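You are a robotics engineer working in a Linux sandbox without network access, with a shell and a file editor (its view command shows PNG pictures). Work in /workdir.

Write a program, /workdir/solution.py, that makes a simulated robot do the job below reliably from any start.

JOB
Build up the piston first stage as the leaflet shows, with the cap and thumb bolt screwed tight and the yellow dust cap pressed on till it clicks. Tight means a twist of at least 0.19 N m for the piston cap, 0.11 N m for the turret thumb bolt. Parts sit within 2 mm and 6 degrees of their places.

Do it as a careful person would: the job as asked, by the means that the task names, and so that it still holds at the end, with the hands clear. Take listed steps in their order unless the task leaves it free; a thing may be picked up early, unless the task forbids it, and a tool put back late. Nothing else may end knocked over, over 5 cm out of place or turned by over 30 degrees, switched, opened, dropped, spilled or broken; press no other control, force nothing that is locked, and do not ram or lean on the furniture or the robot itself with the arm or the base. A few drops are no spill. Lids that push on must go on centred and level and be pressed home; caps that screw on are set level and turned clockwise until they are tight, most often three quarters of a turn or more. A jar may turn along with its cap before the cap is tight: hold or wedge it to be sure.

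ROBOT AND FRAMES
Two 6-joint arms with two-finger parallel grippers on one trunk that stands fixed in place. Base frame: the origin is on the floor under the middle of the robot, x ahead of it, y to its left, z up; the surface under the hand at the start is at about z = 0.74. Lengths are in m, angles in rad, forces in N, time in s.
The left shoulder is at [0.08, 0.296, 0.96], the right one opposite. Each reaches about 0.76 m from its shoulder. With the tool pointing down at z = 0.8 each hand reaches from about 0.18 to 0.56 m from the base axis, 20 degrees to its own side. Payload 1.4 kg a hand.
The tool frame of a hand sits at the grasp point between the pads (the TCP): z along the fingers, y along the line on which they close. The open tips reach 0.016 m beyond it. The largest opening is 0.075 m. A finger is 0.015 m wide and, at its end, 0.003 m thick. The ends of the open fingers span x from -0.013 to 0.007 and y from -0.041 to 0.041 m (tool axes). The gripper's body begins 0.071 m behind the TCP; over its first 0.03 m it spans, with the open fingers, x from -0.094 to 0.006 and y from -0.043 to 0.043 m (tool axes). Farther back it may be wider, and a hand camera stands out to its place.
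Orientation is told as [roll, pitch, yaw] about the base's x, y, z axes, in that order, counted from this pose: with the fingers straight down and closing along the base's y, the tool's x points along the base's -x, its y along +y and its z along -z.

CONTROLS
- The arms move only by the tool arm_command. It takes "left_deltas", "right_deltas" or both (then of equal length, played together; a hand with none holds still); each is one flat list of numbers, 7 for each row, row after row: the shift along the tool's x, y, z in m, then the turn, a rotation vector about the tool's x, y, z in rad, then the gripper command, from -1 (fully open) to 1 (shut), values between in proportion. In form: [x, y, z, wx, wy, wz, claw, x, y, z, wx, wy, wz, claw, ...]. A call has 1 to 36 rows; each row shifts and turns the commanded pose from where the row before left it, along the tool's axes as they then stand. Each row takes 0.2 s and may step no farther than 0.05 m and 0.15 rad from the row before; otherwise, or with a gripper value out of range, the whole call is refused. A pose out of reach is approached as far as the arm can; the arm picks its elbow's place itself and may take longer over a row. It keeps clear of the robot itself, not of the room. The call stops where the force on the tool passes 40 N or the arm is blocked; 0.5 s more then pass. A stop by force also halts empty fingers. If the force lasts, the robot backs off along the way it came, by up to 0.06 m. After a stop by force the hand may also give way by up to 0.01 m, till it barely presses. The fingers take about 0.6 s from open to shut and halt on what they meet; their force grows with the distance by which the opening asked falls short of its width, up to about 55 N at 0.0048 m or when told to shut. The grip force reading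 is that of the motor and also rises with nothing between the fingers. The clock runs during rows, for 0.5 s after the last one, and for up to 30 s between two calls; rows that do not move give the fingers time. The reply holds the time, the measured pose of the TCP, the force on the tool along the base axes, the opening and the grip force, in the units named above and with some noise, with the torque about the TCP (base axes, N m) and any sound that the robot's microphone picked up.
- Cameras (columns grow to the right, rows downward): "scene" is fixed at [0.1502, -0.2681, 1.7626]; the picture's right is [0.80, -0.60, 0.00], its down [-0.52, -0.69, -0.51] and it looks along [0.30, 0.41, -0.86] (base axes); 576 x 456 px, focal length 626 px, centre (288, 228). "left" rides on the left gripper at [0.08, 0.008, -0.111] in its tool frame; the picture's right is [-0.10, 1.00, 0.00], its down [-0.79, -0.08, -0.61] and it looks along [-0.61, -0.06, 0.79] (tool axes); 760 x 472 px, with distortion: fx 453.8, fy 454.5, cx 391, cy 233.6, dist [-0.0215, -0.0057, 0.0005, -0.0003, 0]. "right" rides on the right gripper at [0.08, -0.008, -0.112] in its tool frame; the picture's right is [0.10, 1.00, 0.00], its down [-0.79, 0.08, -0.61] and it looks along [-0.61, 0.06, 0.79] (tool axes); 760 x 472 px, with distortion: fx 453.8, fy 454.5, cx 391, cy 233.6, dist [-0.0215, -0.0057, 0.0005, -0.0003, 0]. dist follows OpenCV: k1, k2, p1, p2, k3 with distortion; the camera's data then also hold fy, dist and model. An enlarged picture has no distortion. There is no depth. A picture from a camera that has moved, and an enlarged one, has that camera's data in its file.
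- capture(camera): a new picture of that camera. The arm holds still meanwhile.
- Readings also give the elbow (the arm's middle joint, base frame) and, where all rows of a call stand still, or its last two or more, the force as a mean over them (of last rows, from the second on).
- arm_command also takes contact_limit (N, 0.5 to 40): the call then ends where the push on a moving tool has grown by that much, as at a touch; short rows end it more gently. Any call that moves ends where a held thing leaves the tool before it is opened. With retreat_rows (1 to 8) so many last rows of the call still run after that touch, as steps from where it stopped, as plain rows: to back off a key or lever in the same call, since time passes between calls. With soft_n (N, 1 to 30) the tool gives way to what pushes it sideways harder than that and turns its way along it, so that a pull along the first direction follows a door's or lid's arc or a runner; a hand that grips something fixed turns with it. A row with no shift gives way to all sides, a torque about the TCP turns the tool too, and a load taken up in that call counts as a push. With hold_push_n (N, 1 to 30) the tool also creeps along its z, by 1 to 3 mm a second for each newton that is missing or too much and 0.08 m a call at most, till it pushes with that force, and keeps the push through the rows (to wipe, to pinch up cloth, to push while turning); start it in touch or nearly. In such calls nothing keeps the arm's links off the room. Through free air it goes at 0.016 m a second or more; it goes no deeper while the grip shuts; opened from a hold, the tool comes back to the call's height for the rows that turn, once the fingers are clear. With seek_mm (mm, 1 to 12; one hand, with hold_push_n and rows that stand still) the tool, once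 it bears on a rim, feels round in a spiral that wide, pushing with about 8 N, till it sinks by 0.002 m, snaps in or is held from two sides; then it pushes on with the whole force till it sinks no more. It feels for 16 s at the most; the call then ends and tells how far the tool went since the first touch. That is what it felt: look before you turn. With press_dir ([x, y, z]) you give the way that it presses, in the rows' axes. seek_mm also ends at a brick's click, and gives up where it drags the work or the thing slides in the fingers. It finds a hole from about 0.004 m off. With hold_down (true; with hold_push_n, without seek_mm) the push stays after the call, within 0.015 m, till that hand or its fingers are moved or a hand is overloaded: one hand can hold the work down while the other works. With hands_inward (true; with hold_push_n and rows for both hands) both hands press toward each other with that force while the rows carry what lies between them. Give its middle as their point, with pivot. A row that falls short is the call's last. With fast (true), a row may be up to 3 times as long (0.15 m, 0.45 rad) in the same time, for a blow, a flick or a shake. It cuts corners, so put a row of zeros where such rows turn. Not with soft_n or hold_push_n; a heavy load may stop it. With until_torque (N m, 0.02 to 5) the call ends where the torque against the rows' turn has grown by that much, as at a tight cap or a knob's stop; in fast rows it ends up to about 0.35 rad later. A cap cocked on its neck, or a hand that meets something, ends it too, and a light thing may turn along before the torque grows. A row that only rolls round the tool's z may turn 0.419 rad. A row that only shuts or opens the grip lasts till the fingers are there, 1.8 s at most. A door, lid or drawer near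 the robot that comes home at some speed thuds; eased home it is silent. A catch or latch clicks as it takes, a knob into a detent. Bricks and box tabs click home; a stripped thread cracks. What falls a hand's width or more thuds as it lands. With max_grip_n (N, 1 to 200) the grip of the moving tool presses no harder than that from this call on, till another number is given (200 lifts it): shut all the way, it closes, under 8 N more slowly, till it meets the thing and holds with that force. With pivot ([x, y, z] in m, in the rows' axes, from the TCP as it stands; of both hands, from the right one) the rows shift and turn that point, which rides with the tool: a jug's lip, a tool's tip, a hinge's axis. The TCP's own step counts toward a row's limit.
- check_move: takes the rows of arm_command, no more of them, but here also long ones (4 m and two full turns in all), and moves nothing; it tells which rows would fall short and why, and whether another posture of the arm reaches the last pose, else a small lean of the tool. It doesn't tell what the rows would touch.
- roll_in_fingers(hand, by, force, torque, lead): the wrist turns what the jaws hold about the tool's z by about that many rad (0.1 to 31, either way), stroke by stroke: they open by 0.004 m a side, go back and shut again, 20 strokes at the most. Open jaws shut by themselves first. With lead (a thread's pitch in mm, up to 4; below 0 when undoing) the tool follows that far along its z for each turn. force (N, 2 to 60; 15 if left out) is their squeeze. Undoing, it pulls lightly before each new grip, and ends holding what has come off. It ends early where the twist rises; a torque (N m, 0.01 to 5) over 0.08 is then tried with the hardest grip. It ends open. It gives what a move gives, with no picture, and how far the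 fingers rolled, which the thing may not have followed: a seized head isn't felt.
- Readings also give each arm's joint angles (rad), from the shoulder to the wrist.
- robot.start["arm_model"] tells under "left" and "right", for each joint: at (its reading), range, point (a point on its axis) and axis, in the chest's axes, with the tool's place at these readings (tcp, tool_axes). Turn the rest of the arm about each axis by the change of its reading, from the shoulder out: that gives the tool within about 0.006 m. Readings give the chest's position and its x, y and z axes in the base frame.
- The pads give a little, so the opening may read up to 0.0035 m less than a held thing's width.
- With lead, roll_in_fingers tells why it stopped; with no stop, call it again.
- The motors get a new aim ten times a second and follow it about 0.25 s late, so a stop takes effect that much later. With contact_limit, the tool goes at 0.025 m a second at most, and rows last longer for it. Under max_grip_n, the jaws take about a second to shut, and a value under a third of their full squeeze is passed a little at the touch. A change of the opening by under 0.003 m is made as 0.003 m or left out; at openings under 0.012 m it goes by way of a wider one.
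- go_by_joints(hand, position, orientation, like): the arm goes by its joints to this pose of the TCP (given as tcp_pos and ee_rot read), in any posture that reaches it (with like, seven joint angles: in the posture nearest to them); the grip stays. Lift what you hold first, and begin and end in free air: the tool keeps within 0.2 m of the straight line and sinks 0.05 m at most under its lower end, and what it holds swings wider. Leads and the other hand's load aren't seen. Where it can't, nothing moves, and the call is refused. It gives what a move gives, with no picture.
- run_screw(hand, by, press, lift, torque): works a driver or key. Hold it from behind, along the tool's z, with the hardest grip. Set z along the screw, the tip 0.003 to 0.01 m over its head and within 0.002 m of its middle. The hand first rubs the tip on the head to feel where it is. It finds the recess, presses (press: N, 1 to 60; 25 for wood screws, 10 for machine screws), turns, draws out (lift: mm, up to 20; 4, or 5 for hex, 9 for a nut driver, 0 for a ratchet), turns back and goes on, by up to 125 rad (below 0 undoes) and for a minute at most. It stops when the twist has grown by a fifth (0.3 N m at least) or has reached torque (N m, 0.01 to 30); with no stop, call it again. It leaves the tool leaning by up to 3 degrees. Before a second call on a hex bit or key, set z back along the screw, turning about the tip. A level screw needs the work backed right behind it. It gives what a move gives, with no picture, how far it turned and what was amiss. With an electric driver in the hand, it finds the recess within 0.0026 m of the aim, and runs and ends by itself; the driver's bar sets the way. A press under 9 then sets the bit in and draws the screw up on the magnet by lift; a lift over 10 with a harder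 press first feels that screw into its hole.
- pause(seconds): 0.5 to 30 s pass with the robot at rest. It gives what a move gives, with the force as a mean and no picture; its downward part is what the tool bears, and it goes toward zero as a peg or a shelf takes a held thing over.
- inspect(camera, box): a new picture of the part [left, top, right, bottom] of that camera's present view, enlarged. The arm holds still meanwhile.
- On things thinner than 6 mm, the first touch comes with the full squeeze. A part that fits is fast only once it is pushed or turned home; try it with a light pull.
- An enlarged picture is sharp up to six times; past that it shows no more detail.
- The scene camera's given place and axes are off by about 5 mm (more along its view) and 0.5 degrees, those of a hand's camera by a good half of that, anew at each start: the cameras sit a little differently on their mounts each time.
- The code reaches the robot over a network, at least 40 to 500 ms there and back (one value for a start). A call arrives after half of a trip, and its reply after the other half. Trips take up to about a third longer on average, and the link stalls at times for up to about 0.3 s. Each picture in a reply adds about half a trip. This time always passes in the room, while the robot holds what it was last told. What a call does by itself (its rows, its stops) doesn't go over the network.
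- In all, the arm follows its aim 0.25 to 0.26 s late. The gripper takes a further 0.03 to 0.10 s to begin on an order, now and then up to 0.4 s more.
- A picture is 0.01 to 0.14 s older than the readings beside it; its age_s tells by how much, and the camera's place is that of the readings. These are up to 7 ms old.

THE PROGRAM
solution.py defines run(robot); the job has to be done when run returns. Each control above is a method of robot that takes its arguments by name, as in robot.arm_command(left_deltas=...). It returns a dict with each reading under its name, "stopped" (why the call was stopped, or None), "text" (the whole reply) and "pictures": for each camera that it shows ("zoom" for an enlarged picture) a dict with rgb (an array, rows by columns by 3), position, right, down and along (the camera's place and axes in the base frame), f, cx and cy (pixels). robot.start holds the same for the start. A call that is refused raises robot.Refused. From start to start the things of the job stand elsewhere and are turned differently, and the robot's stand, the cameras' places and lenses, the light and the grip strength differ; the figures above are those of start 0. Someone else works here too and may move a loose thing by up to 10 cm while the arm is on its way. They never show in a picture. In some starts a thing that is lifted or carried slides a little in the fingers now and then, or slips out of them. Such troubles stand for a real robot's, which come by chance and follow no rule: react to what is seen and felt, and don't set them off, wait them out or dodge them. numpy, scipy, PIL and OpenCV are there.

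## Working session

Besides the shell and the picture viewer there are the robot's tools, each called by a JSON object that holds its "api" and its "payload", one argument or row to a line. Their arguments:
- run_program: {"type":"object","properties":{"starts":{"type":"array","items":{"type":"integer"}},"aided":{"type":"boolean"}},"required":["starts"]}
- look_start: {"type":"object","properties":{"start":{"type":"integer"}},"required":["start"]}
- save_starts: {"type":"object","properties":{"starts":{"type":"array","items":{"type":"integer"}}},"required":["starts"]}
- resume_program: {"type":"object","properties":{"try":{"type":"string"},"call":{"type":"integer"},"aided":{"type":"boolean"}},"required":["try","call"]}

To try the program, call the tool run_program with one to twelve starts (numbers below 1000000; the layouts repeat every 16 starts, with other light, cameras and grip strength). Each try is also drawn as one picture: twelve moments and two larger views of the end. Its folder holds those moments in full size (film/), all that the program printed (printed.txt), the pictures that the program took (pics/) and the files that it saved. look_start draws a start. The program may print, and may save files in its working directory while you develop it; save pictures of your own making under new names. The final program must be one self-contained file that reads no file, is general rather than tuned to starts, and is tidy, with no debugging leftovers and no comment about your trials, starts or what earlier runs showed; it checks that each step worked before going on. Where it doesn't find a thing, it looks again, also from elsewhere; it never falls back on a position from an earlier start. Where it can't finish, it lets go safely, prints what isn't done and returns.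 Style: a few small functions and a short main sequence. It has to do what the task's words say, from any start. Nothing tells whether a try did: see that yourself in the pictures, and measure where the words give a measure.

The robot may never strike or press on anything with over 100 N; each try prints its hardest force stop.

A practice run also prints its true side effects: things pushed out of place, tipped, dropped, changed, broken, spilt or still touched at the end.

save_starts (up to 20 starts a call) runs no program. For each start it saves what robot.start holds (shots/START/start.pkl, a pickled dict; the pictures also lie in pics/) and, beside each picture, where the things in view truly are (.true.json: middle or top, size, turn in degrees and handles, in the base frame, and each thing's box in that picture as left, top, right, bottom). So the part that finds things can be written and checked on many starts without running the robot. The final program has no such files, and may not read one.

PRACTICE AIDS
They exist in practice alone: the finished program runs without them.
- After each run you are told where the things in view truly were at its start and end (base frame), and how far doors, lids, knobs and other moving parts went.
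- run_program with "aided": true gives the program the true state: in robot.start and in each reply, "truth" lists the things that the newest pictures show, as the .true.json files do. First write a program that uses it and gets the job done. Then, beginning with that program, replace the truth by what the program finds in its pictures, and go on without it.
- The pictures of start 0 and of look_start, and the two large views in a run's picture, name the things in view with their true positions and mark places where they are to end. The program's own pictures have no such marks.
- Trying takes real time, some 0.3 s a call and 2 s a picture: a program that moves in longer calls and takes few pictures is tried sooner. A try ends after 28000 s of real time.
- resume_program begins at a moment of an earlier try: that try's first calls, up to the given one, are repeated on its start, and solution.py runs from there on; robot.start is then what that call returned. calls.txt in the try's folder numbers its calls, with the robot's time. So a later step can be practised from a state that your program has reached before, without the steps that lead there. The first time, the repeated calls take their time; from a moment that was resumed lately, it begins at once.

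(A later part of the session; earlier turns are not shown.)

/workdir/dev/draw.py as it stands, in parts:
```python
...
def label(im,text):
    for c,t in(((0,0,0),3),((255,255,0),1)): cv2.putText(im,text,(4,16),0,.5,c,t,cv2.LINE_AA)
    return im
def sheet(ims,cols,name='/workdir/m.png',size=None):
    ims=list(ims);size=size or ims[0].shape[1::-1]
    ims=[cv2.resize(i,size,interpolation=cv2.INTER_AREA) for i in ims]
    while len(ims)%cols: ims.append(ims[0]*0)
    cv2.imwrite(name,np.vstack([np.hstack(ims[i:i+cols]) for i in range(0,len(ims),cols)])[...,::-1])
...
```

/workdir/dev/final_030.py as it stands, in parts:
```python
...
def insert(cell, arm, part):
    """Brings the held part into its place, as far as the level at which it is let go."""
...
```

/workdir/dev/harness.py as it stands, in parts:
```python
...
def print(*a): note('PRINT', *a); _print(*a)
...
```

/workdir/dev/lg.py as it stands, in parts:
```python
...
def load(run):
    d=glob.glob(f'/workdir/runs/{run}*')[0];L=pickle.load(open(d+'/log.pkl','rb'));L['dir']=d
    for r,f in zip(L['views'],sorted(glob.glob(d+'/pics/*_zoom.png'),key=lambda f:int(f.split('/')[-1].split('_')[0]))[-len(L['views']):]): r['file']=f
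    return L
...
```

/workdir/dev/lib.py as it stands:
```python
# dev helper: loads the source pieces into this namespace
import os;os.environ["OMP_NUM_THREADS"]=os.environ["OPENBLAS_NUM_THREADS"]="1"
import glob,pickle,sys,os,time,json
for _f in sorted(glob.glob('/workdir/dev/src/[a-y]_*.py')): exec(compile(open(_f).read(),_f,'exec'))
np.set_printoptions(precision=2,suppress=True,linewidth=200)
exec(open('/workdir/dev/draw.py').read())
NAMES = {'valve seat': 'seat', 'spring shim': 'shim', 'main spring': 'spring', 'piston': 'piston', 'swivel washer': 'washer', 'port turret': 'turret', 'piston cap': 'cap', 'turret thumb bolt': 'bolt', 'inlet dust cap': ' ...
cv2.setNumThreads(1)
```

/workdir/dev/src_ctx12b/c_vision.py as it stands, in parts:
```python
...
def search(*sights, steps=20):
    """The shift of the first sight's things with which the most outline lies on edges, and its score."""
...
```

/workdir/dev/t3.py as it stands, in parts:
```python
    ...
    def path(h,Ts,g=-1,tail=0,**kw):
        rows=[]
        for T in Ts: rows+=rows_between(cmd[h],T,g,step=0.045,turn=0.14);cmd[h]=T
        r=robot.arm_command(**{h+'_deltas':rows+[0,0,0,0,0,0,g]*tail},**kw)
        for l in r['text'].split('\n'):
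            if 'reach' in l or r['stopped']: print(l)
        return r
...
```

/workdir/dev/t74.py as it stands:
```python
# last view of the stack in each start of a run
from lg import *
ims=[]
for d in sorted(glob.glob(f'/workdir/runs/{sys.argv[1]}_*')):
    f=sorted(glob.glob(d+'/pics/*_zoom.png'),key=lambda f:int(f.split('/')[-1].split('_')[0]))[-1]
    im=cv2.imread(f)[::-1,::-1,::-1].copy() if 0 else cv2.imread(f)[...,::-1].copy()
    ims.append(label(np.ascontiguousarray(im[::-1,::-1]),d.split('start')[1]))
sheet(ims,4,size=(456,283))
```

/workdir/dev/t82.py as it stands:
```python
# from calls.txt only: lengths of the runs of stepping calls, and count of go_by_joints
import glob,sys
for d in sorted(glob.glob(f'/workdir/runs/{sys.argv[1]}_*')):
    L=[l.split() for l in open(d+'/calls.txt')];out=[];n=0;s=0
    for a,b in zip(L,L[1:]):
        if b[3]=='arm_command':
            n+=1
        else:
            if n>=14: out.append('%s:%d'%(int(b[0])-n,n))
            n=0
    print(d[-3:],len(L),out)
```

{"api": "run_program", "payload": {
  "starts": [132,134,136,138,139,140,141,143,144,146,149,153]
}}

```text
start 132: the program ran to its end; ended at 1113 s after 653 calls; force stops 0; side effects: none; picture: runs/030_start132/film.png
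truly, at the start (base frame, m): valve seat middle [0.312, 0.2, 0.759], turned -54.0 degrees; spring shim middle [0.335, 0.16, 0.761], turned -90.0 degrees; main spring middle [0.36, 0.116, 0.765], turned -84.0 degrees; piston middle [0.498, 0.211, 0.773], turned -179.0 degrees; swivel washer middle [0.33, -0.155, 0.761], turned -90.0 degrees; port turret middle [0.255, -0.063, 0.758], turned -105.0 degrees; piston cap middle [0.296, 0.02, 0.772], turned 78.0 degrees; turret thumb bolt middle [0.534, 0.157, 0.763], turned -74.0 degrees; inlet dust cap middle [0.269, -0.238, 0.761], turned -158.0 degrees; first stage body middle [0.43, -0.03, 0.794], turned -90.0 degrees; first stage job board middle [0.405, -0.03, 0.755], turned -90.0 degrees; first stage leaflet middle [0.692, -0.107, 0.873], turned -96.0 degrees
truly, at the end (base frame, m): valve seat middle [0.43, -0.03, 0.817], turned -9.0 degrees; spring shim middle [0.43, -0.031, 0.83], turned -30.0 degrees; main spring middle [0.43, -0.031, 0.846], turned -84.0 degrees; swivel washer middle [0.43, -0.03, 0.877], turned -75.0 degrees; port turret middle [0.43, -0.03, 0.89], turned -177.0 degrees; piston cap middle [0.43, -0.03, 0.86], turned 97.0 degrees; turret thumb bolt middle [0.43, -0.03, 0.902], turned -112.0 degrees; inlet dust cap middle [0.381, -0.03, 0.802], turned -90.0 degrees; blue hose middle [0.552, -0.455, 0.744]; red hose middle [0.552, -0.573, 0.744]
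trying again: the cap is not where it was
all parts are mounted

start 134: the program ran to its end; ended at 1534 s after 821 calls; force stops 0; side effects: none; picture: runs/030_start134/film.png
truly, at the start (base frame, m): valve seat middle [0.588, 0.026, 0.759], turned -100.0 degrees; spring shim middle [0.385, 0.16, 0.761], turned -90.0 degrees; main spring middle [0.285, 0.194, 0.753], turned -89.0 degrees; piston middle [0.417, 0.217, 0.773], turned -104.0 degrees; swivel washer middle [0.38, -0.155, 0.761], turned -90.0 degrees; port turret middle [0.563, -0.154, 0.762], turned -86.0 degrees; piston cap middle [0.579, 0.167, 0.772], turned -2.0 degrees; turret thumb bolt middle [0.327, -0.258, 0.763], turned 104.0 degrees; inlet dust cap middle [0.351, -0.056, 0.761], turned 34.0 degrees; first stage body middle [0.48, -0.03, 0.794], turned -90.0 degrees; first stage job board middle [0.455, -0.03, 0.755], turned -90.0 degrees
truly, at the end (base frame, m): valve seat middle [0.481, -0.03, 0.817], turned -116.0 degrees; spring shim middle [0.481, -0.03, 0.83], turned -134.0 degrees; main spring middle [0.481, -0.03, 0.846], turned 149.0 degrees; piston middle [0.481, -0.031, 0.847], turned 166.0 degrees; port turret middle [0.481, -0.03, 0.89], turned -38.0 degrees; piston cap middle [0.48, -0.03, 0.86], turned -82.0 degrees; turret thumb bolt middle [0.48, -0.03, 0.902], turned -164.0 degrees; inlet dust cap middle [0.432, -0.03, 0.802], turned -90.0 degrees; blue hose middle [0.602, -0.455, 0.744]
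trying again: the turret is not where it was
all parts are mounted

start 136: the program ran to its end; ended at 1361 s after 640 calls; force stops 0; side effects: none; picture: runs/030_start136/film.png
truly, at the start (base frame, m): valve seat middle [0.386, 0.109, 0.759], turned -123.0 degrees; spring shim middle [0.335, 0.11, 0.761], turned -90.0 degrees; main spring middle [0.524, 0.077, 0.765], turned -179.0 degrees; piston middle [0.513, 0.136, 0.773], turned 155.0 degrees; swivel washer middle [0.33, -0.205, 0.761], turned -90.0 degrees; port turret middle [0.291, -0.025, 0.762], turned 155.0 degrees; piston cap middle [0.341, 0.244, 0.761], turned 86.0 degrees; turret thumb bolt middle [0.28, -0.327, 0.763], turned -71.0 degrees; inlet dust cap middle [0.36, 0.023, 0.761], turned -22.0 degrees; first stage body middle [0.43, -0.08, 0.794], turned -90.0 degrees; first stage job board middle [0.405, -0.08, 0.755], turned -90.0 degrees; first stage leaflet middle [0.681, -0.07, 0.873], turned -88.0 degrees
truly, at the end (base frame, m): valve seat middle [0.43, -0.08, 0.817], turned -123.0 degrees; spring shim middle [0.43, -0.08, 0.83], turned -120.0 degrees; piston middle [0.43, -0.08, 0.847], turned 124.0 degrees; port turret middle [0.43, -0.08, 0.89], turned -23.0 degrees; piston cap middle [0.43, -0.08, 0.86], turned 39.0 degrees; inlet dust cap middle [0.381, -0.08, 0.802], turned -90.0 degrees; blue hose middle [0.552, -0.505, 0.744]; first stage body middle [0.43, -0.08, 0.794], turned -90.0 degrees; first stage job board middle [0.405, -0.08, 0.755], turned -90.0 degrees
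trying again: stopped in row 5 (right hand): the held thing left the tool; the commanded pose is now the measured one
all parts are mounted

start 138: the program ran to its end; ended at 1175 s after 650 calls; force stops 0; side effects: none; picture: runs/030_start138/film.png
truly, at the start (base frame, m): spring shim middle [0.285, 0.11, 0.761], turned -90.0 degrees; main spring middle [0.317, 0.036, 0.765], turned -71.0 degrees; piston middle [0.269, -0.059, 0.773], turned 23.0 degrees; swivel washer middle [0.28, -0.205, 0.761], turned -90.0 degrees; port turret middle [0.245, -0.292, 0.762], turned -17.0 degrees; piston cap middle [0.277, 0.196, 0.772], turned -40.0 degrees; turret thumb bolt middle [0.413, -0.203, 0.763], turned -77.0 degrees; inlet dust cap middle [0.413, -0.266, 0.761], turned -102.0 degrees; first stage body middle [0.38, -0.08, 0.794], turned -90.0 degrees; first stage job board middle [0.355, -0.08, 0.755], turned -90.0 degrees; first stage leaflet middle [0.628, -0.136, 0.873], turned -95.0 degrees; blue hose middle [0.502, -0.505, 0.744]; blue hose plug middle [0.607, -0.473, 0.747], turned -90.0 degrees
truly, at the end (base frame, m): spring shim middle [0.38, -0.08, 0.83], turned 77.0 degrees; main spring middle [0.38, -0.08, 0.846], turned 65.0 degrees; piston middle [0.38, -0.08, 0.847], turned -22.0 degrees; swivel washer middle [0.38, -0.08, 0.877], turned 179.0 degrees; port turret middle [0.38, -0.08, 0.89], turned 131.0 degrees; piston cap middle [0.38, -0.08, 0.86], turned 50.0 degrees; turret thumb bolt middle [0.38, -0.08, 0.902], turned -19.0 degrees; inlet dust cap middle [0.331, -0.08, 0.802], turned -90.0 degrees; blue hose middle [0.502, -0.505, 0.744]; first stage body middle [0.38, -0.08, 0.794], turned -90.0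 degrees; red hose middle [0.502, -0.623, 0.744]; first stage job board middle [0.355, -0.08, 0.755], turned -90.0 degrees; blue hose plug middle [0.607, -0.473, 0.747], turned -90.0 degrees
trying again: the right arm fell short
trying again: the bolt is not where it was
all parts are mounted

start 139: the program ran to its end; ended at 1480 s after 866 calls; force stops 0; side effects: none; picture: runs/030_start139/film.png
truly, at the start (base frame, m): valve seat middle [0.576, 0.244, 0.759], turned -149.0 degrees; spring shim middle [0.435, 0.16, 0.761], turned -90.0 degrees; main spring middle [0.511, 0.127, 0.765], turned 152.0 degrees; piston middle [0.575, 0.138, 0.773], turned 16.0 degrees; swivel washer middle [0.43, -0.155, 0.761], turned -90.0 degrees; port turret middle [0.575, -0.151, 0.762], turned -77.0 degrees; piston cap middle [0.376, 0.213, 0.772], turned 156.0 degrees; turret thumb bolt middle [0.394, 0.024, 0.763], turned 42.0 degrees; inlet dust cap middle [0.384, -0.289, 0.761], turned -108.0 degrees
truly, at the end (base frame, m): spring shim middle [0.531, -0.031, 0.83], turned -150.0 degrees; main spring middle [0.531, -0.03, 0.846], turned -163.0 degrees; piston middle [0.531, -0.03, 0.847], turned -15.0 degrees; port turret middle [0.531, -0.03, 0.89], turned -75.0 degrees; piston cap middle [0.531, -0.03, 0.86], turned 143.0 degrees; turret thumb bolt middle [0.531, -0.03, 0.902], turned -5.0 degrees; inlet dust cap middle [0.482, -0.03, 0.802], turned 90.0 degrees
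trying again: the bolt is not screwed home
trying again: the bolt is not screwed home
trying again: the bolt is not screwed home
trying again: the bolt is not screwed home
all parts are mounted

start 140: the program ran to its end; ended at 1201 s after 622 calls; force stops 0; side effects: none; picture: runs/030_start140/film.png
truly, at the start (base frame, m): valve seat middle [0.324, -0.301, 0.759], turned -111.0 degrees; spring shim middle [0.285, 0.11, 0.761], turned -90.0 degrees; main spring middle [0.264, 0.002, 0.765], turned 62.0 degrees; piston middle [0.469, 0.172, 0.773], turned 75.0 degrees; swivel washer middle [0.28, -0.205, 0.761], turned -90.0 degrees; port turret middle [0.266, -0.37, 0.758], turned 93.0 degrees; piston cap middle [0.426, 0.104, 0.772], turned 44.0 degrees; turret thumb bolt middle [0.477, -0.295, 0.763], turned -90.0 degrees; inlet dust cap middle [0.243, -0.11, 0.761], turned 133.0 degrees; first stage body middle [0.38, -0.08, 0.794], turned -90.0 degrees; first stage job board middle [0.355, -0.08, 0.755], turned -90.0 degrees; first stage leaflet middle [0.639, -0.133, 0.873], turned -87.0 degrees; blue hose middle [0.503, -0.505, 0.744]; blue hose plug middle [0.608, -0.473, 0.747], turned -90.0 degrees
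truly, at the end (base frame, m): spring shim middle [0.38, -0.08, 0.83], turned -105.0 degrees; piston middle [0.38, -0.08, 0.847], turned 15.0 degrees; piston cap middle [0.38, -0.08, 0.86], turned -158.0 degrees; turret thumb bolt middle [0.38, -0.08, 0.902], turned 12.0 degrees; inlet dust cap middle [0.331, -0.08, 0.802], turned 90.0 degrees; blue hose middle [0.503, -0.505, 0.744]; first stage body middle [0.38, -0.08, 0.794], turned -90.0 degrees; red hose middle [0.502, -0.623, 0.744]; first stage job board middle [0.355, -0.08, 0.755], turned -90.0 degrees; blue hose plug middle [0.608, -0.473, 0.747], turned -90.0 degrees
all parts are mounted

start 141: the program ran to its end; ended at 1392 s after 706 calls; force stops 0; side effects: none; picture: runs/030_start141/film.png
truly, at the start (base frame, m): valve seat middle [0.539, 0.236, 0.759], turned -119.0 degrees; spring shim middle [0.335, 0.21, 0.761], turned -90.0 degrees; main spring middle [0.422, 0.219, 0.765], turned 178.0 degrees; piston middle [0.284, 0.02, 0.773], turned 158.0 degrees; swivel washer middle [0.33, -0.105, 0.761], turned -90.0 degrees; port turret middle [0.309, -0.268, 0.759], turned 176.0 degrees; piston cap middle [0.285, 0.278, 0.772], turned -50.0 degrees; turret thumb bolt middle [0.293, -0.052, 0.763], turned -74.0 degrees; inlet dust cap middle [0.486, -0.215, 0.761], turned 175.0 degrees; first stage body middle [0.43, 0.02, 0.794], turned -90.0 degrees; first stage job board middle [0.405, 0.02, 0.755], turned -90.0 degrees
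truly, at the end (base frame, m): valve seat middle [0.43, 0.019, 0.817], turned -75.0 degrees; spring shim middle [0.43, 0.02, 0.83], turned -150.0 degrees; main spring middle [0.431, 0.019, 0.846], turned -105.0 degrees; piston middle [0.43, 0.019, 0.847], turned -156.0 degrees; swivel washer middle [0.431, 0.02, 0.877], turned -121.0 degrees; port turret middle [0.43, 0.019, 0.89], turned -64.0 degrees; piston cap middle [0.43, 0.02, 0.86], turned 179.0 degrees; turret thumb bolt middle [0.43, 0.02, 0.902], turned -37.0 degrees; inlet dust cap middle [0.381, 0.02, 0.802], turned -90.0 degrees; blue hose middle [0.552, -0.405, 0.744]; red hose middle [0.552, -0.523, 0.744]
all parts are mounted

start 143: the program ran to its end; ended at 1450 s after 855 calls; force stops 0; side effects: none; picture: runs/030_start143/film.png
truly, at the start (base frame, m): valve seat middle [0.428, 0.091, 0.759], turned -111.0 degrees; spring shim middle [0.385, 0.16, 0.761], turned -90.0 degrees; main spring middle [0.326, 0.021, 0.765], turned -15.0 degrees; piston middle [0.415, 0.226, 0.773], turned 13.0 degrees; swivel washer middle [0.38, -0.155, 0.761], turned -90.0 degrees; port turret middle [0.344, -0.22, 0.762], turned -101.0 degrees; piston cap middle [0.538, 0.11, 0.772], turned 121.0 degrees; turret thumb bolt middle [0.336, 0.079, 0.763], turned -105.0 degrees; inlet dust cap middle [0.548, -0.246, 0.761], turned -65.0 degrees; first stage body middle [0.48, -0.03, 0.794], turned -90.0 degrees; first stage job board middle [0.455, -0.03, 0.755], turned -90.0 degrees
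truly, at the end (base frame, m): valve seat middle [0.481, -0.03, 0.817], turned 172.0 degrees; spring shim middle [0.481, -0.03, 0.83], turned -135.0 degrees; piston middle [0.481, -0.03, 0.847], turned 27.0 degrees; port turret middle [0.481, -0.03, 0.89], turned -24.0 degrees; piston cap middle [0.481, -0.03, 0.86], turned -110.0 degrees; turret thumb bolt middle [0.481, -0.03, 0.902], turned -131.0 degrees; inlet dust cap middle [0.432, -0.03, 0.802], turned 90.0 degrees; blue hose middle [0.602, -0.455, 0.744]
trying again: the cap is not screwed home
all parts are mounted

start 144: the program ran to its end; ended at 1365 s after 701 calls; force stops 0; side effects: none; picture: runs/030_start144/film.png
truly, at the start (base frame, m): valve seat middle [0.357, 0.113, 0.748], turned 148.0 degrees; spring shim middle [0.435, 0.26, 0.761], turned -90.0 degrees; main spring middle [0.624, 0.32, 0.765], turned 59.0 degrees; piston middle [0.446, 0.173, 0.773], turned 70.0 degrees; swivel washer middle [0.43, -0.055, 0.761], turned -90.0 degrees; port turret middle [0.39, 0.049, 0.762], turned -77.0 degrees; piston cap middle [0.45, 0.341, 0.772], turned 9.0 degrees; turret thumb bolt middle [0.633, 0.242, 0.763], turned -47.0 degrees; inlet dust cap middle [0.61, -0.133, 0.761], turned 71.0 degrees; first stage job board middle [0.505, 0.07, 0.755], turned -90.0 degrees; first stage body middle [0.53, 0.07, 0.794], turned -90.0 degrees
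truly, at the end (base frame, m): valve seat middle [0.53, 0.07, 0.817], turned 118.0 degrees; spring shim middle [0.531, 0.07, 0.83], turned -178.0 degrees; main spring middle [0.53, 0.07, 0.846], turned 23.0 degrees; piston middle [0.53, 0.07, 0.847], turned 12.0 degrees; swivel washer middle [0.53, 0.07, 0.877], turned 65.0 degrees; port turret middle [0.53, 0.07, 0.89], turned 155.0 degrees; piston cap middle [0.53, 0.07, 0.86], turned 156.0 degrees; turret thumb bolt middle [0.53, 0.07, 0.902], turned -81.0 degrees; inlet dust cap middle [0.481, 0.07, 0.802], turned 90.0 degrees
all parts are mounted

start 146: the program ran to its end; ended at 1286 s after 716 calls; force stops 0; side effects: none; picture: runs/030_start146/film.png
truly, at the start (base frame, m): valve seat middle [0.539, 0.128, 0.759], turned 127.0 degrees; spring shim middle [0.335, 0.16, 0.761], turned -90.0 degrees; main spring middle [0.31, -0.056, 0.765], turned -171.0 degrees; piston middle [0.356, 0.339, 0.762], turned 124.0 degrees; swivel washer middle [0.33, -0.155, 0.761], turned -90.0 degrees; port turret middle [0.368, -0.274, 0.762], turned 174.0 degrees; piston cap middle [0.4, 0.198, 0.772], turned 25.0 degrees; turret thumb bolt middle [0.426, -0.211, 0.763], turned -106.0 degrees; inlet dust cap middle [0.482, -0.15, 0.761], turned -59.0 degrees; first stage body middle [0.43, -0.03, 0.794], turned -90.0 degrees; first stage job board middle [0.405, -0.03, 0.755], turned -90.0 degrees; first stage leaflet middle [0.673, 0.021, 0.873], turned -89.0 degrees
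truly, at the end (base frame, m): valve seat middle [0.43, -0.03, 0.817], turned 118.0 degrees; spring shim middle [0.43, -0.03, 0.83], turned 90.0 degrees; main spring middle [0.431, -0.029, 0.846], turned -155.0 degrees; piston middle [0.431, -0.03, 0.847], turned 105.0 degrees; swivel washer middle [0.431, -0.031, 0.877], turned -74.0 degrees; port turret middle [0.43, -0.03, 0.89], turned 131.0 degrees; piston cap middle [0.43, -0.03, 0.86], turned -43.0 degrees; turret thumb bolt middle [0.43, -0.03, 0.902], turned -127.0 degrees; inlet dust cap middle [0.381, -0.03, 0.802], turned 90.0 degrees; blue hose middle [0.552, -0.455, 0.744]; red hose middle [0.552, -0.573, 0.744]
trying again: the seat is not where it was
trying again: the piston lies at another angle
trying again: the left arm fell short
all parts are mounted

start 149: the program ran to its end; ended at 1144 s after 662 calls; force stops 0; side effects: none; picture: runs/030_start149/film.png
truly, at the start (base frame, m): valve seat middle [0.406, 0.307, 0.759], turned -8.0 degrees; spring shim middle [0.335, 0.26, 0.761], turned -90.0 degrees; main spring middle [0.344, 0.159, 0.765], turned 100.0 degrees; piston middle [0.268, 0.326, 0.773], turned 89.0 degrees; swivel washer middle [0.33, -0.055, 0.761], turned -90.0 degrees; port turret middle [0.305, 0.026, 0.762], turned 32.0 degrees; piston cap middle [0.265, 0.165, 0.772], turned 79.0 degrees; turret thumb bolt middle [0.294, -0.194, 0.763], turned 54.0 degrees; inlet dust cap middle [0.485, -0.118, 0.761], turned -43.0 degrees; first stage body middle [0.43, 0.07, 0.794], turned -90.0 degrees; first stage job board middle [0.405, 0.07, 0.755], turned -90.0 degrees; first stage leaflet middle [0.688, 0.145, 0.873], turned -91.0 degrees
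truly, at the end (base frame, m): valve seat middle [0.43, 0.07, 0.817], turned -10.0 degrees; spring shim middle [0.43, 0.07, 0.83], turned -30.0 degrees; main spring middle [0.43, 0.07, 0.846], turned 126.0 degrees; swivel washer middle [0.43, 0.07, 0.877], turned -135.0 degrees; port turret middle [0.43, 0.07, 0.89], turned 45.0 degrees; piston cap middle [0.43, 0.07, 0.86], turned -166.0 degrees; inlet dust cap middle [0.381, 0.07, 0.802], turned -90.0 degrees; blue hose middle [0.552, -0.355, 0.744]; red hose middle [0.552, -0.473, 0.744]; green hose middle [0.552, -0.591, 0.744]
trying again: the left arm fell short
trying again: the cap is not screwed home
trying again: the dust is not where it was
all parts are mounted

start 153: the program ran to its end; ended at 1455 s after 876 calls; force stops 0; side effects: none; picture: runs/030_start153/film.png
truly, at the start (base frame, m): valve seat middle [0.391, 0.099, 0.759], turned -59.0 degrees; spring shim middle [0.435, 0.26, 0.761], turned -90.0 degrees; main spring middle [0.529, 0.238, 0.765], turned -168.0 degrees; piston middle [0.414, 0.359, 0.762], turned -110.0 degrees; swivel washer middle [0.43, -0.055, 0.761], turned -90.0 degrees; port turret middle [0.623, -0.199, 0.762], turned -136.0 degrees; piston cap middle [0.542, 0.302, 0.772], turned -130.0 degrees; turret thumb bolt middle [0.486, -0.088, 0.763], turned -99.0 degrees; inlet dust cap middle [0.599, -0.083, 0.761], turned -104.0 degrees; first stage body middle [0.53, 0.07, 0.794], turned -90.0 degrees; first stage job board middle [0.505, 0.07, 0.755], turned -90.0 degrees; red hose middle [0.652, -0.473, 0.744]; blue hose middle [0.652, -0.355, 0.744]
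truly, at the end (base frame, m): valve seat middle [0.531, 0.069, 0.817], turned 4.0 degrees; spring shim middle [0.53, 0.07, 0.83], turned -59.0 degrees; main spring middle [0.53, 0.069, 0.846], turned -123.0 degrees; piston middle [0.531, 0.069, 0.847], turned -91.0 degrees; swivel washer middle [0.531, 0.069, 0.877], turned -105.0 degrees; port turret middle [0.531, 0.069, 0.89], turned -135.0 degrees; piston cap middle [0.531, 0.069, 0.86], turned -105.0 degrees; turret thumb bolt middle [0.531, 0.069, 0.902], turned -100.0 degrees; inlet dust cap middle [0.482, 0.069, 0.802], turned -90.0 degrees
trying again: the cap is not screwed home
trying again: stopped in row 1 (right hand): the held thing left the tool; the commanded pose is now the measured one
trying again: the turret is not where it was
all parts are mounted
```

```bash
cd /workdir; python3 dev/t82.py 030; python3 - <<'E'
import sys;sys.path.insert(0,'dev')
from lg import *
ims=[]
for d in sorted(glob.glob('/workdir/runs/030_*')):
    f=sorted(glob.glob(d+'/film/*.png'))[-1];im=cv2.imread(f)[...,::-1].copy()
    ims.append(label(im,d[-3:]))
print(ims[0].shape)
sheet(ims,4,size=(456,361))
E
cp m.png m2.png; python3 dev/t74.py 030
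```

```text
132 653 ['252:68', '460:125', '593:14']
134 821 ['325:94', '636:118']
136 640 ['242:71', '451:114']
138 650 ['231:70', '387:15', '491:88']
139 866 ['289:100', '563:81', '655:32', '694:48', '753:40']
140 622 ['243:71', '432:93', '533:15']
141 706 ['294:77', '517:113', '638:15']
143 855 ['301:132', '440:111', '671:128']
144 701 ['258:102', '500:136']
146 716 ['177:14', '311:70', '491:122']
149 662 ['242:78', '474:106', '598:16']
153 876 ['240:153', '400:140', '689:120']
(400, 640, 3)
```

View /workdir/m2.png

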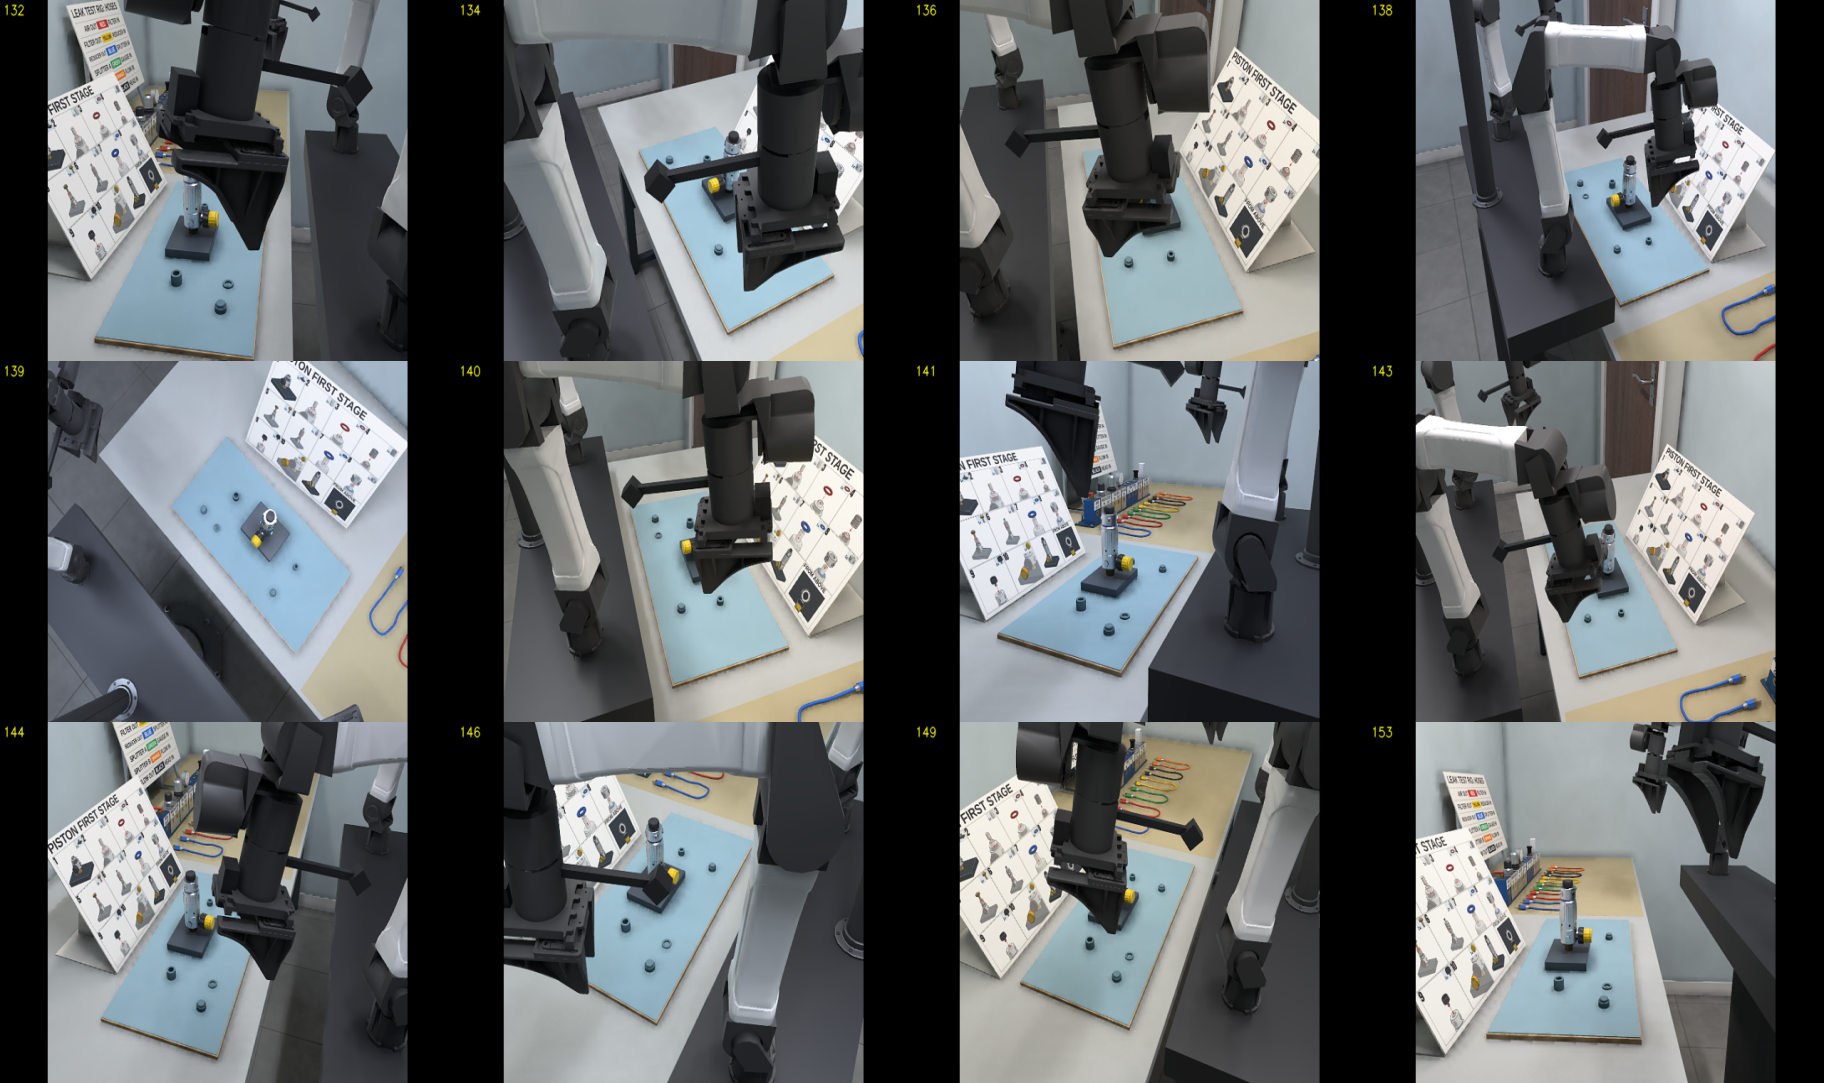

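View /workdir/m.png

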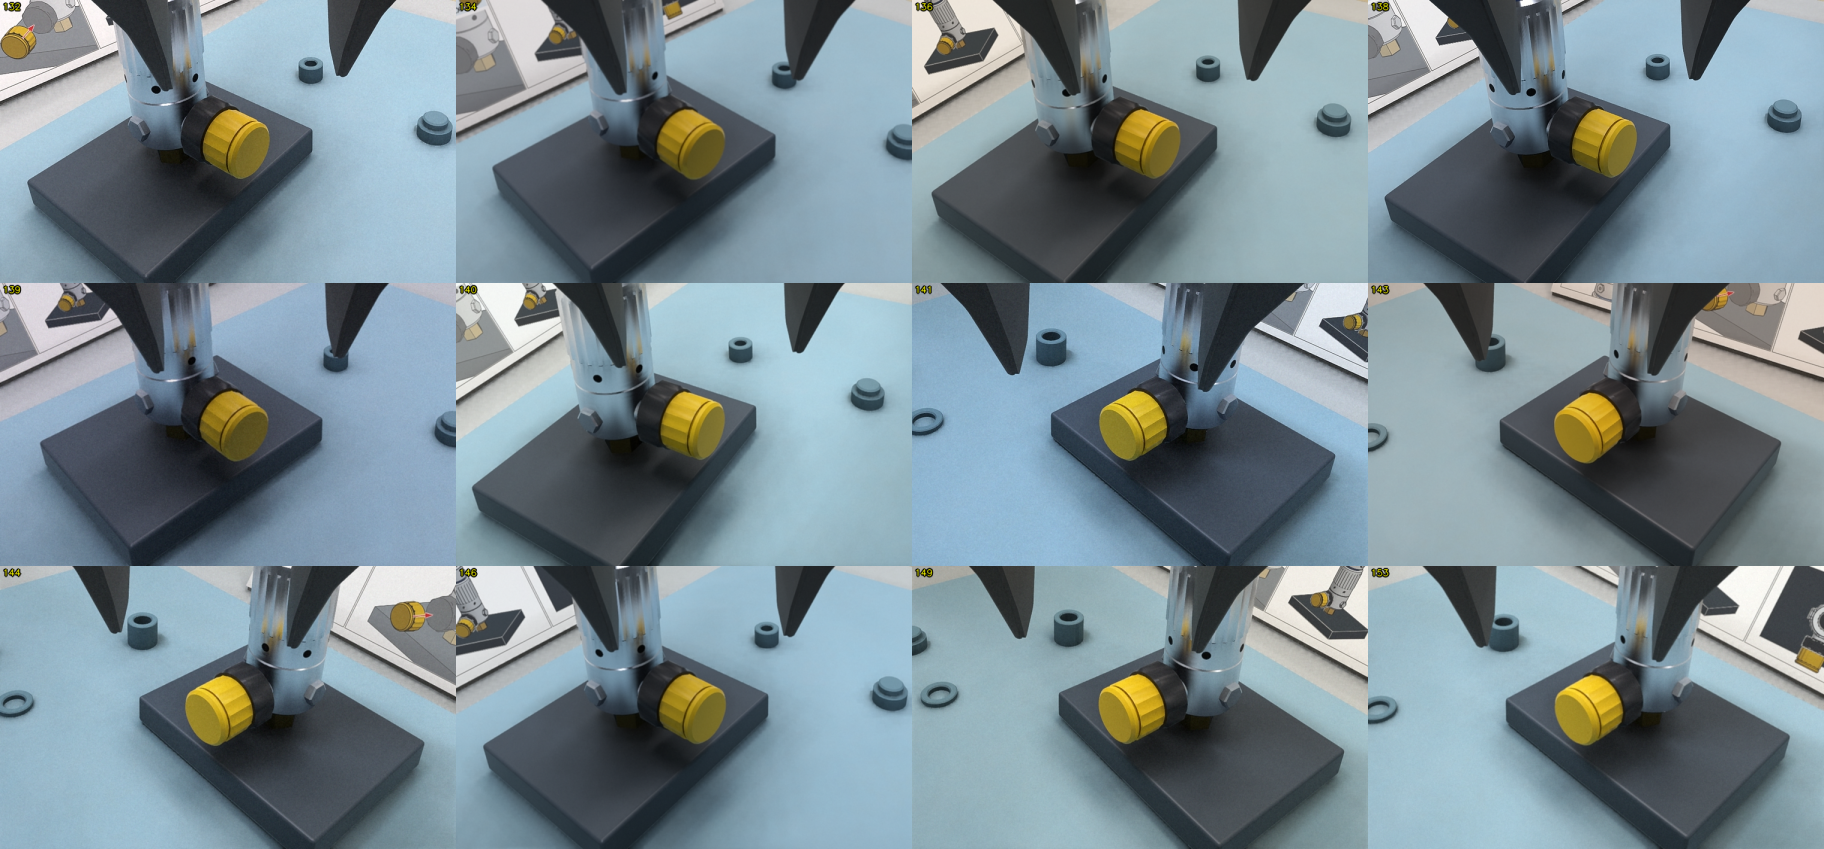

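```bash
cd /workdir && cat > dev/t87.py <<'E'
import sys,glob
d=glob.glob(f'/workdir/runs/{sys.argv[1]}*')[0];a,b=map(int,sys.argv[2:4])
L=[l.split() for l in open(d+'/calls.txt')];s='';n=0
for p,q in zip(L[a-2:b],L[a-1:b+1]):
    dt=float(q[1])-float(p[1])
    if q[3]=='arm_command' and dt<1.15: n+=1;continue
    if n: s+=' (%d short)'%n;n=0
    s+=' %s%s:%.1f'%(q[0],'' if q[3]=='arm_command' else q[3][:2].upper(),dt)
print(s)
E
python3 dev/t87.py 030_start139 552 815; echo; python3 dev/t87.py 030_start149 232 345; echo;  python3 dev/t87.py 030_start153 232 545
```

```text
 552:1.8 553:1.6 554IN:0.3 555:4.9 556GO:1.1 (1 short) 558:3.7 559IN:0.3 560:2.4 561:1.6 562IN:0.2 563:2.6 564:1.2 (1 short) 566:1.6 567:3.2 568:1.2 569:3.6 570:1.6 571:3.4 (1 short) 573:3.6 574:1.8 575:3.4 576:1.2 577:3.6 578:1.8 579:3.4 580:1.2 581:3.6 582:1.7 583:3.4 584:1.2 585:3.6 586:1.6 587:3.4 588:1.2 589:3.6 590:1.7 591:3.5 (1 short) 593:3.6 594:1.6 595:3.4 596:1.2 597:3.6 598:1.6 599:3.4 600:1.4 601:3.5 602:1.6 603:3.4 604:1.2 605:3.6 606:1.6 607:3.4 (1 short) 609:3.6 610:1.8 611:3.4 (1 short) 613:3.6 614:1.7 615:3.4 616:1.2 617:3.6 618:1.6 619:3.4 620:1.2 621:3.6 622:1.7 623:3.5 624:1.2 625:3.6 626:1.6 627:3.4 (1 short) 629:3.6 630:1.7 631:3.4 632:1.2 633:3.6 634:1.7 635:3.4 636:1.2 637:3.6 638:1.7 639:3.4 640:1.4 641:3.6 642:1.6 643:3.1 644GO:0.9 645:1.2 646:1.6 647:2.5 648IN:0.3 649:1.7 650:2.6 651IN:0.3 652:2.4 653:1.7 654IN:0.3 655:2.8 656:1.2 657:1.2 658:1.2 (23 short) 682:3.6 683:1.2 684:1.2 685:1.6 686:3.1 687IN:0.2 688:1.7 689:2.6 690IN:0.3 691:2.3 692:1.8 693IN:0.3 694:2.5 (1 short) 696:1.2 (24 short) 721:3.6 722:1.2 (19 short) 742GO:1.0 743:1.2 744:1.5 745:2.5 746IN:0.3 747:1.7 748:2.7 749IN:0.3 750:2.4 751:1.6 752IN:0.2 753:2.6 754:1.2 755:1.2 756:1.2 (22 short) 779:1.2 780:3.6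 (11 short) 792:1.5 793GO:1.0 794:1.2 795:1.6 796:1.8 797IN:0.3 798:1.7 799:2.7 800IN:0.3 801:2.4 802:1.6 803IN:0.2 804:2.6 (2 short) 807:1.2 (1 short) 809:1.2 810:1.6 811:2.9 812IN:0.3 813:1.9 814:4.4 815IN:0.3 816:3.4

 232:1.5 233IN:0.1 234:5.5 235GO:0.9 (1 short) 237:5.5 238IN:0.2 239:2.3 240:1.7 241IN:0.1 242:2.4 (2 short) 245:1.7 246:5.0 (1 short) 248:5.6 249:1.7 250:5.2 (1 short) 252:5.7 253:1.6 254:5.3 (1 short) 256:5.8 257:1.6 258:5.3 (1 short) 260:5.9 261:1.6 262:5.3 263:1.4 264:5.9 265:1.7 266:5.5 (1 short) 268:5.7 269:1.7 270:5.3 (1 short) 272:5.9 273:1.6 274:4.3 (1 short) 276:4.4 277:1.5 (41 short) 319:1.5 320GO:0.9 (1 short) 322:7.0 323IN:0.1 324:2.4 325:1.6 326IN:0.1 327:2.4 (2 short) 330:1.7 331:4.3 332GO:0.8 333:1.7 334:1.4 335:2.5 336IN:0.2 337:1.6 338:3.8 339IN:0.1 340:2.3 341:1.5 342IN:0.1 343:2.4 (2 short) 346:1.5

 232GO:0.9 (1 short) 234:8.2 (1 short) 236IN:0.3 237:2.5 238:1.8 239IN:0.2 240:2.6 241:1.2 242:1.2 243:2.7 244:3.2 245:1.2 246:3.4 247:1.6 (26 short) 274:1.2 275:3.9 276:1.7 (27 short) 304:4.0 305:1.7 (6 short) 312:1.2 (19 short) 332:1.2 333:4.0 334:1.7 (26 short) 361:1.2 362:3.9 363:1.7 (26 short) 390:1.2 391:1.5 392:3.7 393IN:0.3 394:1.7 395:3.9 396IN:0.3 397:2.4 398:1.6 399IN:0.3 400:2.5 (1 short) 402:1.2 403:2.4 404:3.8 405:1.6 406:4.0 407:2.4 408:3.9 (1 short) 410:4.0 411:3.0 412:4.0 413:1.2 414:4.0 415:1.9 416:4.5 417:1.2 418:4.0 419:1.9 420:1.6 421:1.2 422:1.7 423:1.7 (26 short) 450:1.2 451:4.0 452:1.6 (6 short) 459:1.2 (19 short) 479:1.2 480:4.0 481:1.6 482:1.2 (26 short) 509:4.0 510:1.7 (1 short) 512:1.2 (25 short) 538:1.6 539:3.7 540IN:0.3 541:2.0 542:2.4 543IN:0.3 544:3.2 545IN:0.3 546:2.5
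```

```bash
cd /workdir && cat > dev/t88.py <<'E'
# pictures of given inspect calls of a run without logs
from lg import *
d=glob.glob(f'/workdir/runs/{sys.argv[1]}*')[0]
C=[int(l.split()[0]) for l in open(d+'/calls.txt') if l.split()[3]=='inspect']
F=sorted(glob.glob(d+'/pics/*_zoom.png'),key=lambda f:int(f.split('/')[-1].split('_')[0]));assert len(C)==len(F),(len(C),len(F))
ims=[label(np.ascontiguousarray(cv2.imread(F[C.index(int(n))])[::-1,::-1,::-1]),n) for n in sys.argv[3].split(',')]
c=int(sys.argv[2]);sheet(ims,c,size=(1824//c,1134//c))
E
cd dev && python3 t88.py 030_start139 4 562,648,654,687,693,746,752,797,803,812
```

```text
(no output)
```

View /workdir/m.png

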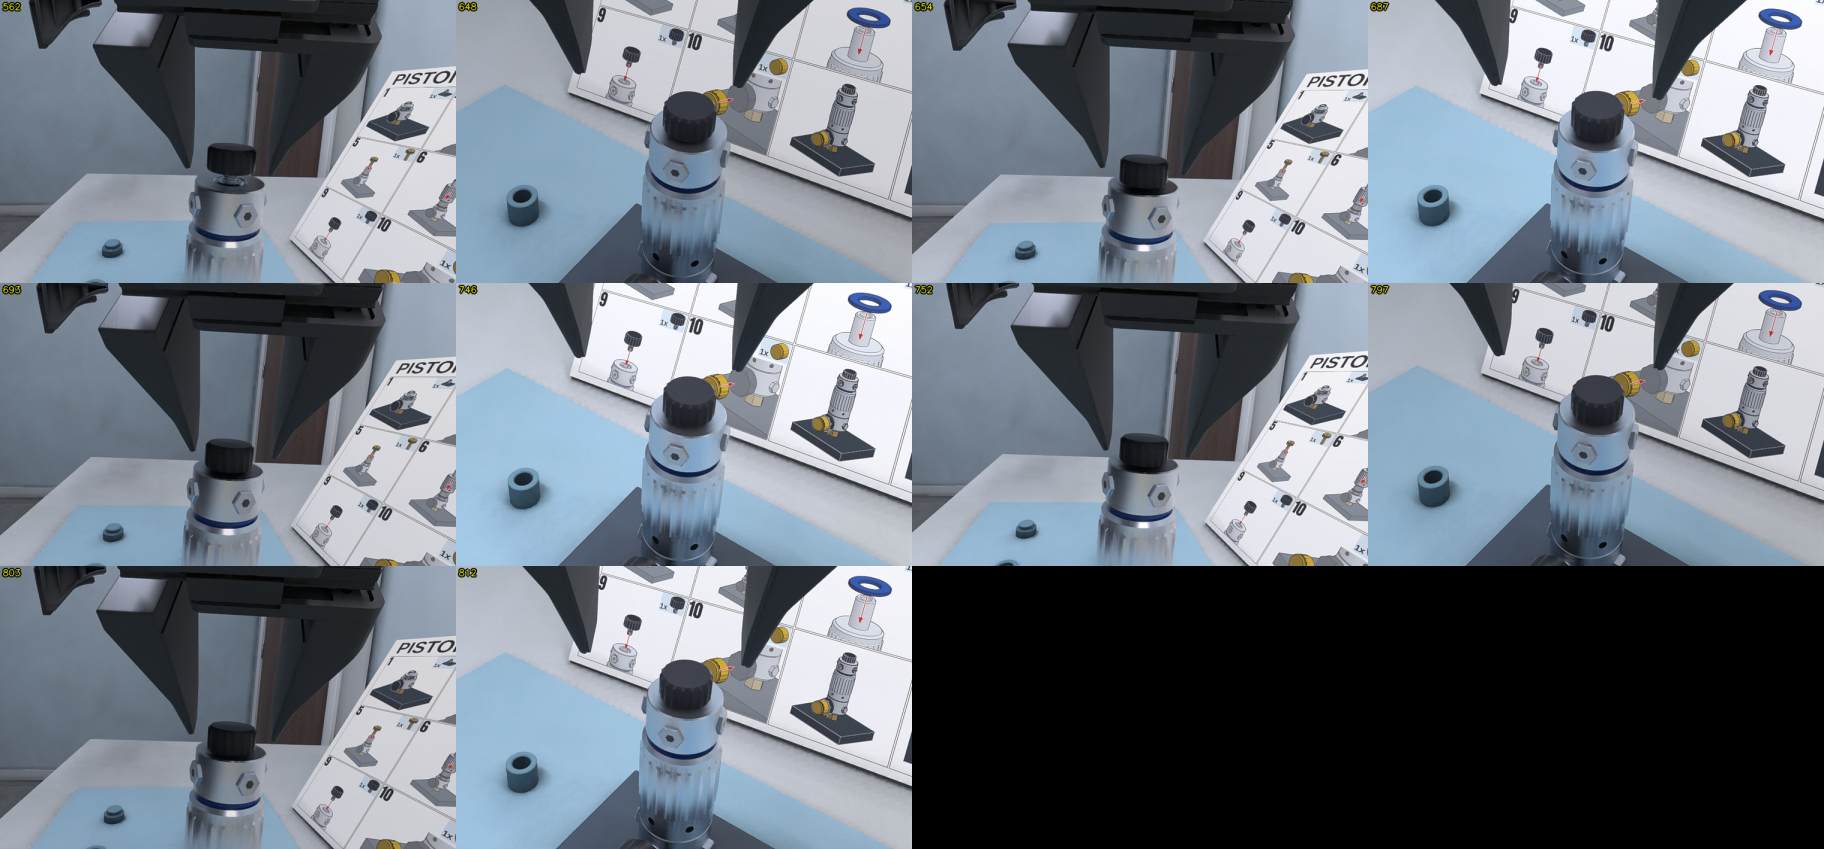

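```bash
cd /workdir && python3 - <<'E'
import glob,re,numpy as np
for d in sorted(glob.glob('runs/02[34]_*')):
    cur=None;R={}
    for l in open(d+'/log.txt'):
        m=re.search(r'turn_home (\w+) (\w+) lean (\d+) stroke (\d+)',l)
        if m: cur=(m[1],m[2][0],m[3],len(R));R[cur]=[]
        m=re.search(r'hold (\d+) gap ([\d.]+) off \[([^\]]*)\]',l)
        if m and cur: R[cur].append([float(m[2])]+[float(x) for x in m[3].split()])
    s=d[5:8]+d[-4:]
    for k,v in R.items():
        v=np.array(v)
        if len(v)>2: s+=' | %s %s %2s first z %4.1f, z %4.1f..%4.1f xy %4.1f %4.1f'%(k[0],k[1],k[2],v[0,3],v[1:,3].min(),v[1:,3].max(),v[1:,1].mean(),v[1:,2].mean())
    print(s)
E
```

```text
023t100
023t101 | cap l  8 first z  2.6, z -0.4.. 0.6 xy  0.4  1.6 | bolt l 23 first z -0.7, z  1.6.. 2.8 xy  1.5  0.6
023t102 | cap r 30 first z  4.0, z  3.0.. 4.1 xy  1.1  2.2
023t104 | cap r  8 first z  1.7, z -0.7.. 1.4 xy -1.4  0.8 | bolt r 15 first z  1.5, z  0.5.. 2.8 xy  0.4  1.6
023t105 | cap l 38 first z -0.6, z  4.3.. 5.7 xy  3.2  1.1 | bolt l 45 first z  3.7, z  0.6.. 3.5 xy  1.9  1.1
023t106 | cap r  8 first z -1.9, z  0.6.. 2.0 xy -1.1  0.8 | bolt r  8 first z -0.4, z  0.1.. 1.2 xy -0.6  0.2
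023t108 | cap r  8 first z -1.9, z -0.1.. 1.5 xy -0.8  0.6 | bolt r  8 first z -4.4, z -0.8.. 0.7 xy -1.2  0.3
023t110 | cap r  8 first z -2.6, z  0.7.. 1.6 xy -1.0  0.2 | bolt r 23 first z  4.4, z  0.8.. 1.8 xy  0.3  1.9
023rt96 | cap l 38 first z -2.8, z  3.2.. 5.0 xy  2.4  1.0 | bolt l 52 first z  2.6, z  1.4.. 3.1 xy  1.6  0.7
023rt97 | cap r  8 first z  1.8, z  0.8.. 2.7 xy -0.6  0.0 | bolt r 23 first z  0.8, z  0.4.. 1.9 xy  0.2  1.2
023rt98 | cap r  8 first z  1.0, z -1.6.. 0.2 xy -0.7 -0.0 | bolt r 23 first z -2.2, z  1.6.. 3.2 xy  0.1  1.0
023rt99 | cap l 38 first z  2.8, z  3.6.. 5.3 xy  3.4  0.7
024t112 | cap l 38 first z  1.2, z  1.3.. 3.1 xy  2.3  0.5 | bolt l 52 first z  1.0, z  2.5.. 4.6 xy  1.3  0.6
024t113 | cap r  8 first z  0.4, z  1.5.. 2.5 xy -0.2 -0.5 | bolt r 23 first z -0.9, z  0.1.. 1.8 xy  0.4  1.4
024t114 | cap r  8 first z  3.6, z -1.0.. 0.8 xy -0.5 -0.2 | bolt r 23 first z -0.9, z  0.7.. 2.8 xy  0.1  1.2
024t115 | cap l 38 first z -2.6, z  3.4.. 6.1 xy  3.9  0.9 | bolt l 45 first z  1.9, z  2.4.. 4.4 xy  2.1  0.3
024t116 | cap r 15 first z  1.0, z  1.8.. 3.5 xy -0.9  1.2 | bolt r 23 first z  1.2, z -0.0.. 1.4 xy  0.7  2.7
024t117 | cap l  8 first z  2.9, z -0.7.. 0.8 xy  0.8  1.6 | bolt l 23 first z -2.0, z  1.3.. 2.8 xy  1.9  0.9
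024t118 | cap r 23 first z  0.1, z  3.7.. 5.1 xy  0.6  2.5 | bolt r 38 first z  1.0, z  1.3.. 3.0 xy  0.2  1.4
024t119 | cap r 15 first z  0.3, z  0.3.. 1.2 xy -0.9  2.0 | bolt r 23 first z -0.3, z -0.4.. 1.3 xy  0.0  1.6
024t120 | cap r  8 first z  3.6, z  0.3.. 1.3 xy -1.3  1.1 | bolt r 15 first z  1.6, z  0.7.. 2.2 xy -0.1  1.4
024t121 | cap l 38 first z  1.3, z  3.4.. 5.4 xy  2.7  1.6 | bolt l 45 first z -1.8, z  2.2.. 3.9 xy  1.7  0.9
024t122 | cap r  8 first z  3.7, z  0.6.. 1.3 xy -1.2  0.7 | bolt r  8 first z -0.6, z -0.5.. 0.9 xy -1.0  0.5
024t126 | cap r  8 first z  2.0, z  1.1.. 1.8 xy -0.9  0.6 | bolt r 23 first z  3.7, z  0.9.. 1.9 xy  0.2  1.4
```

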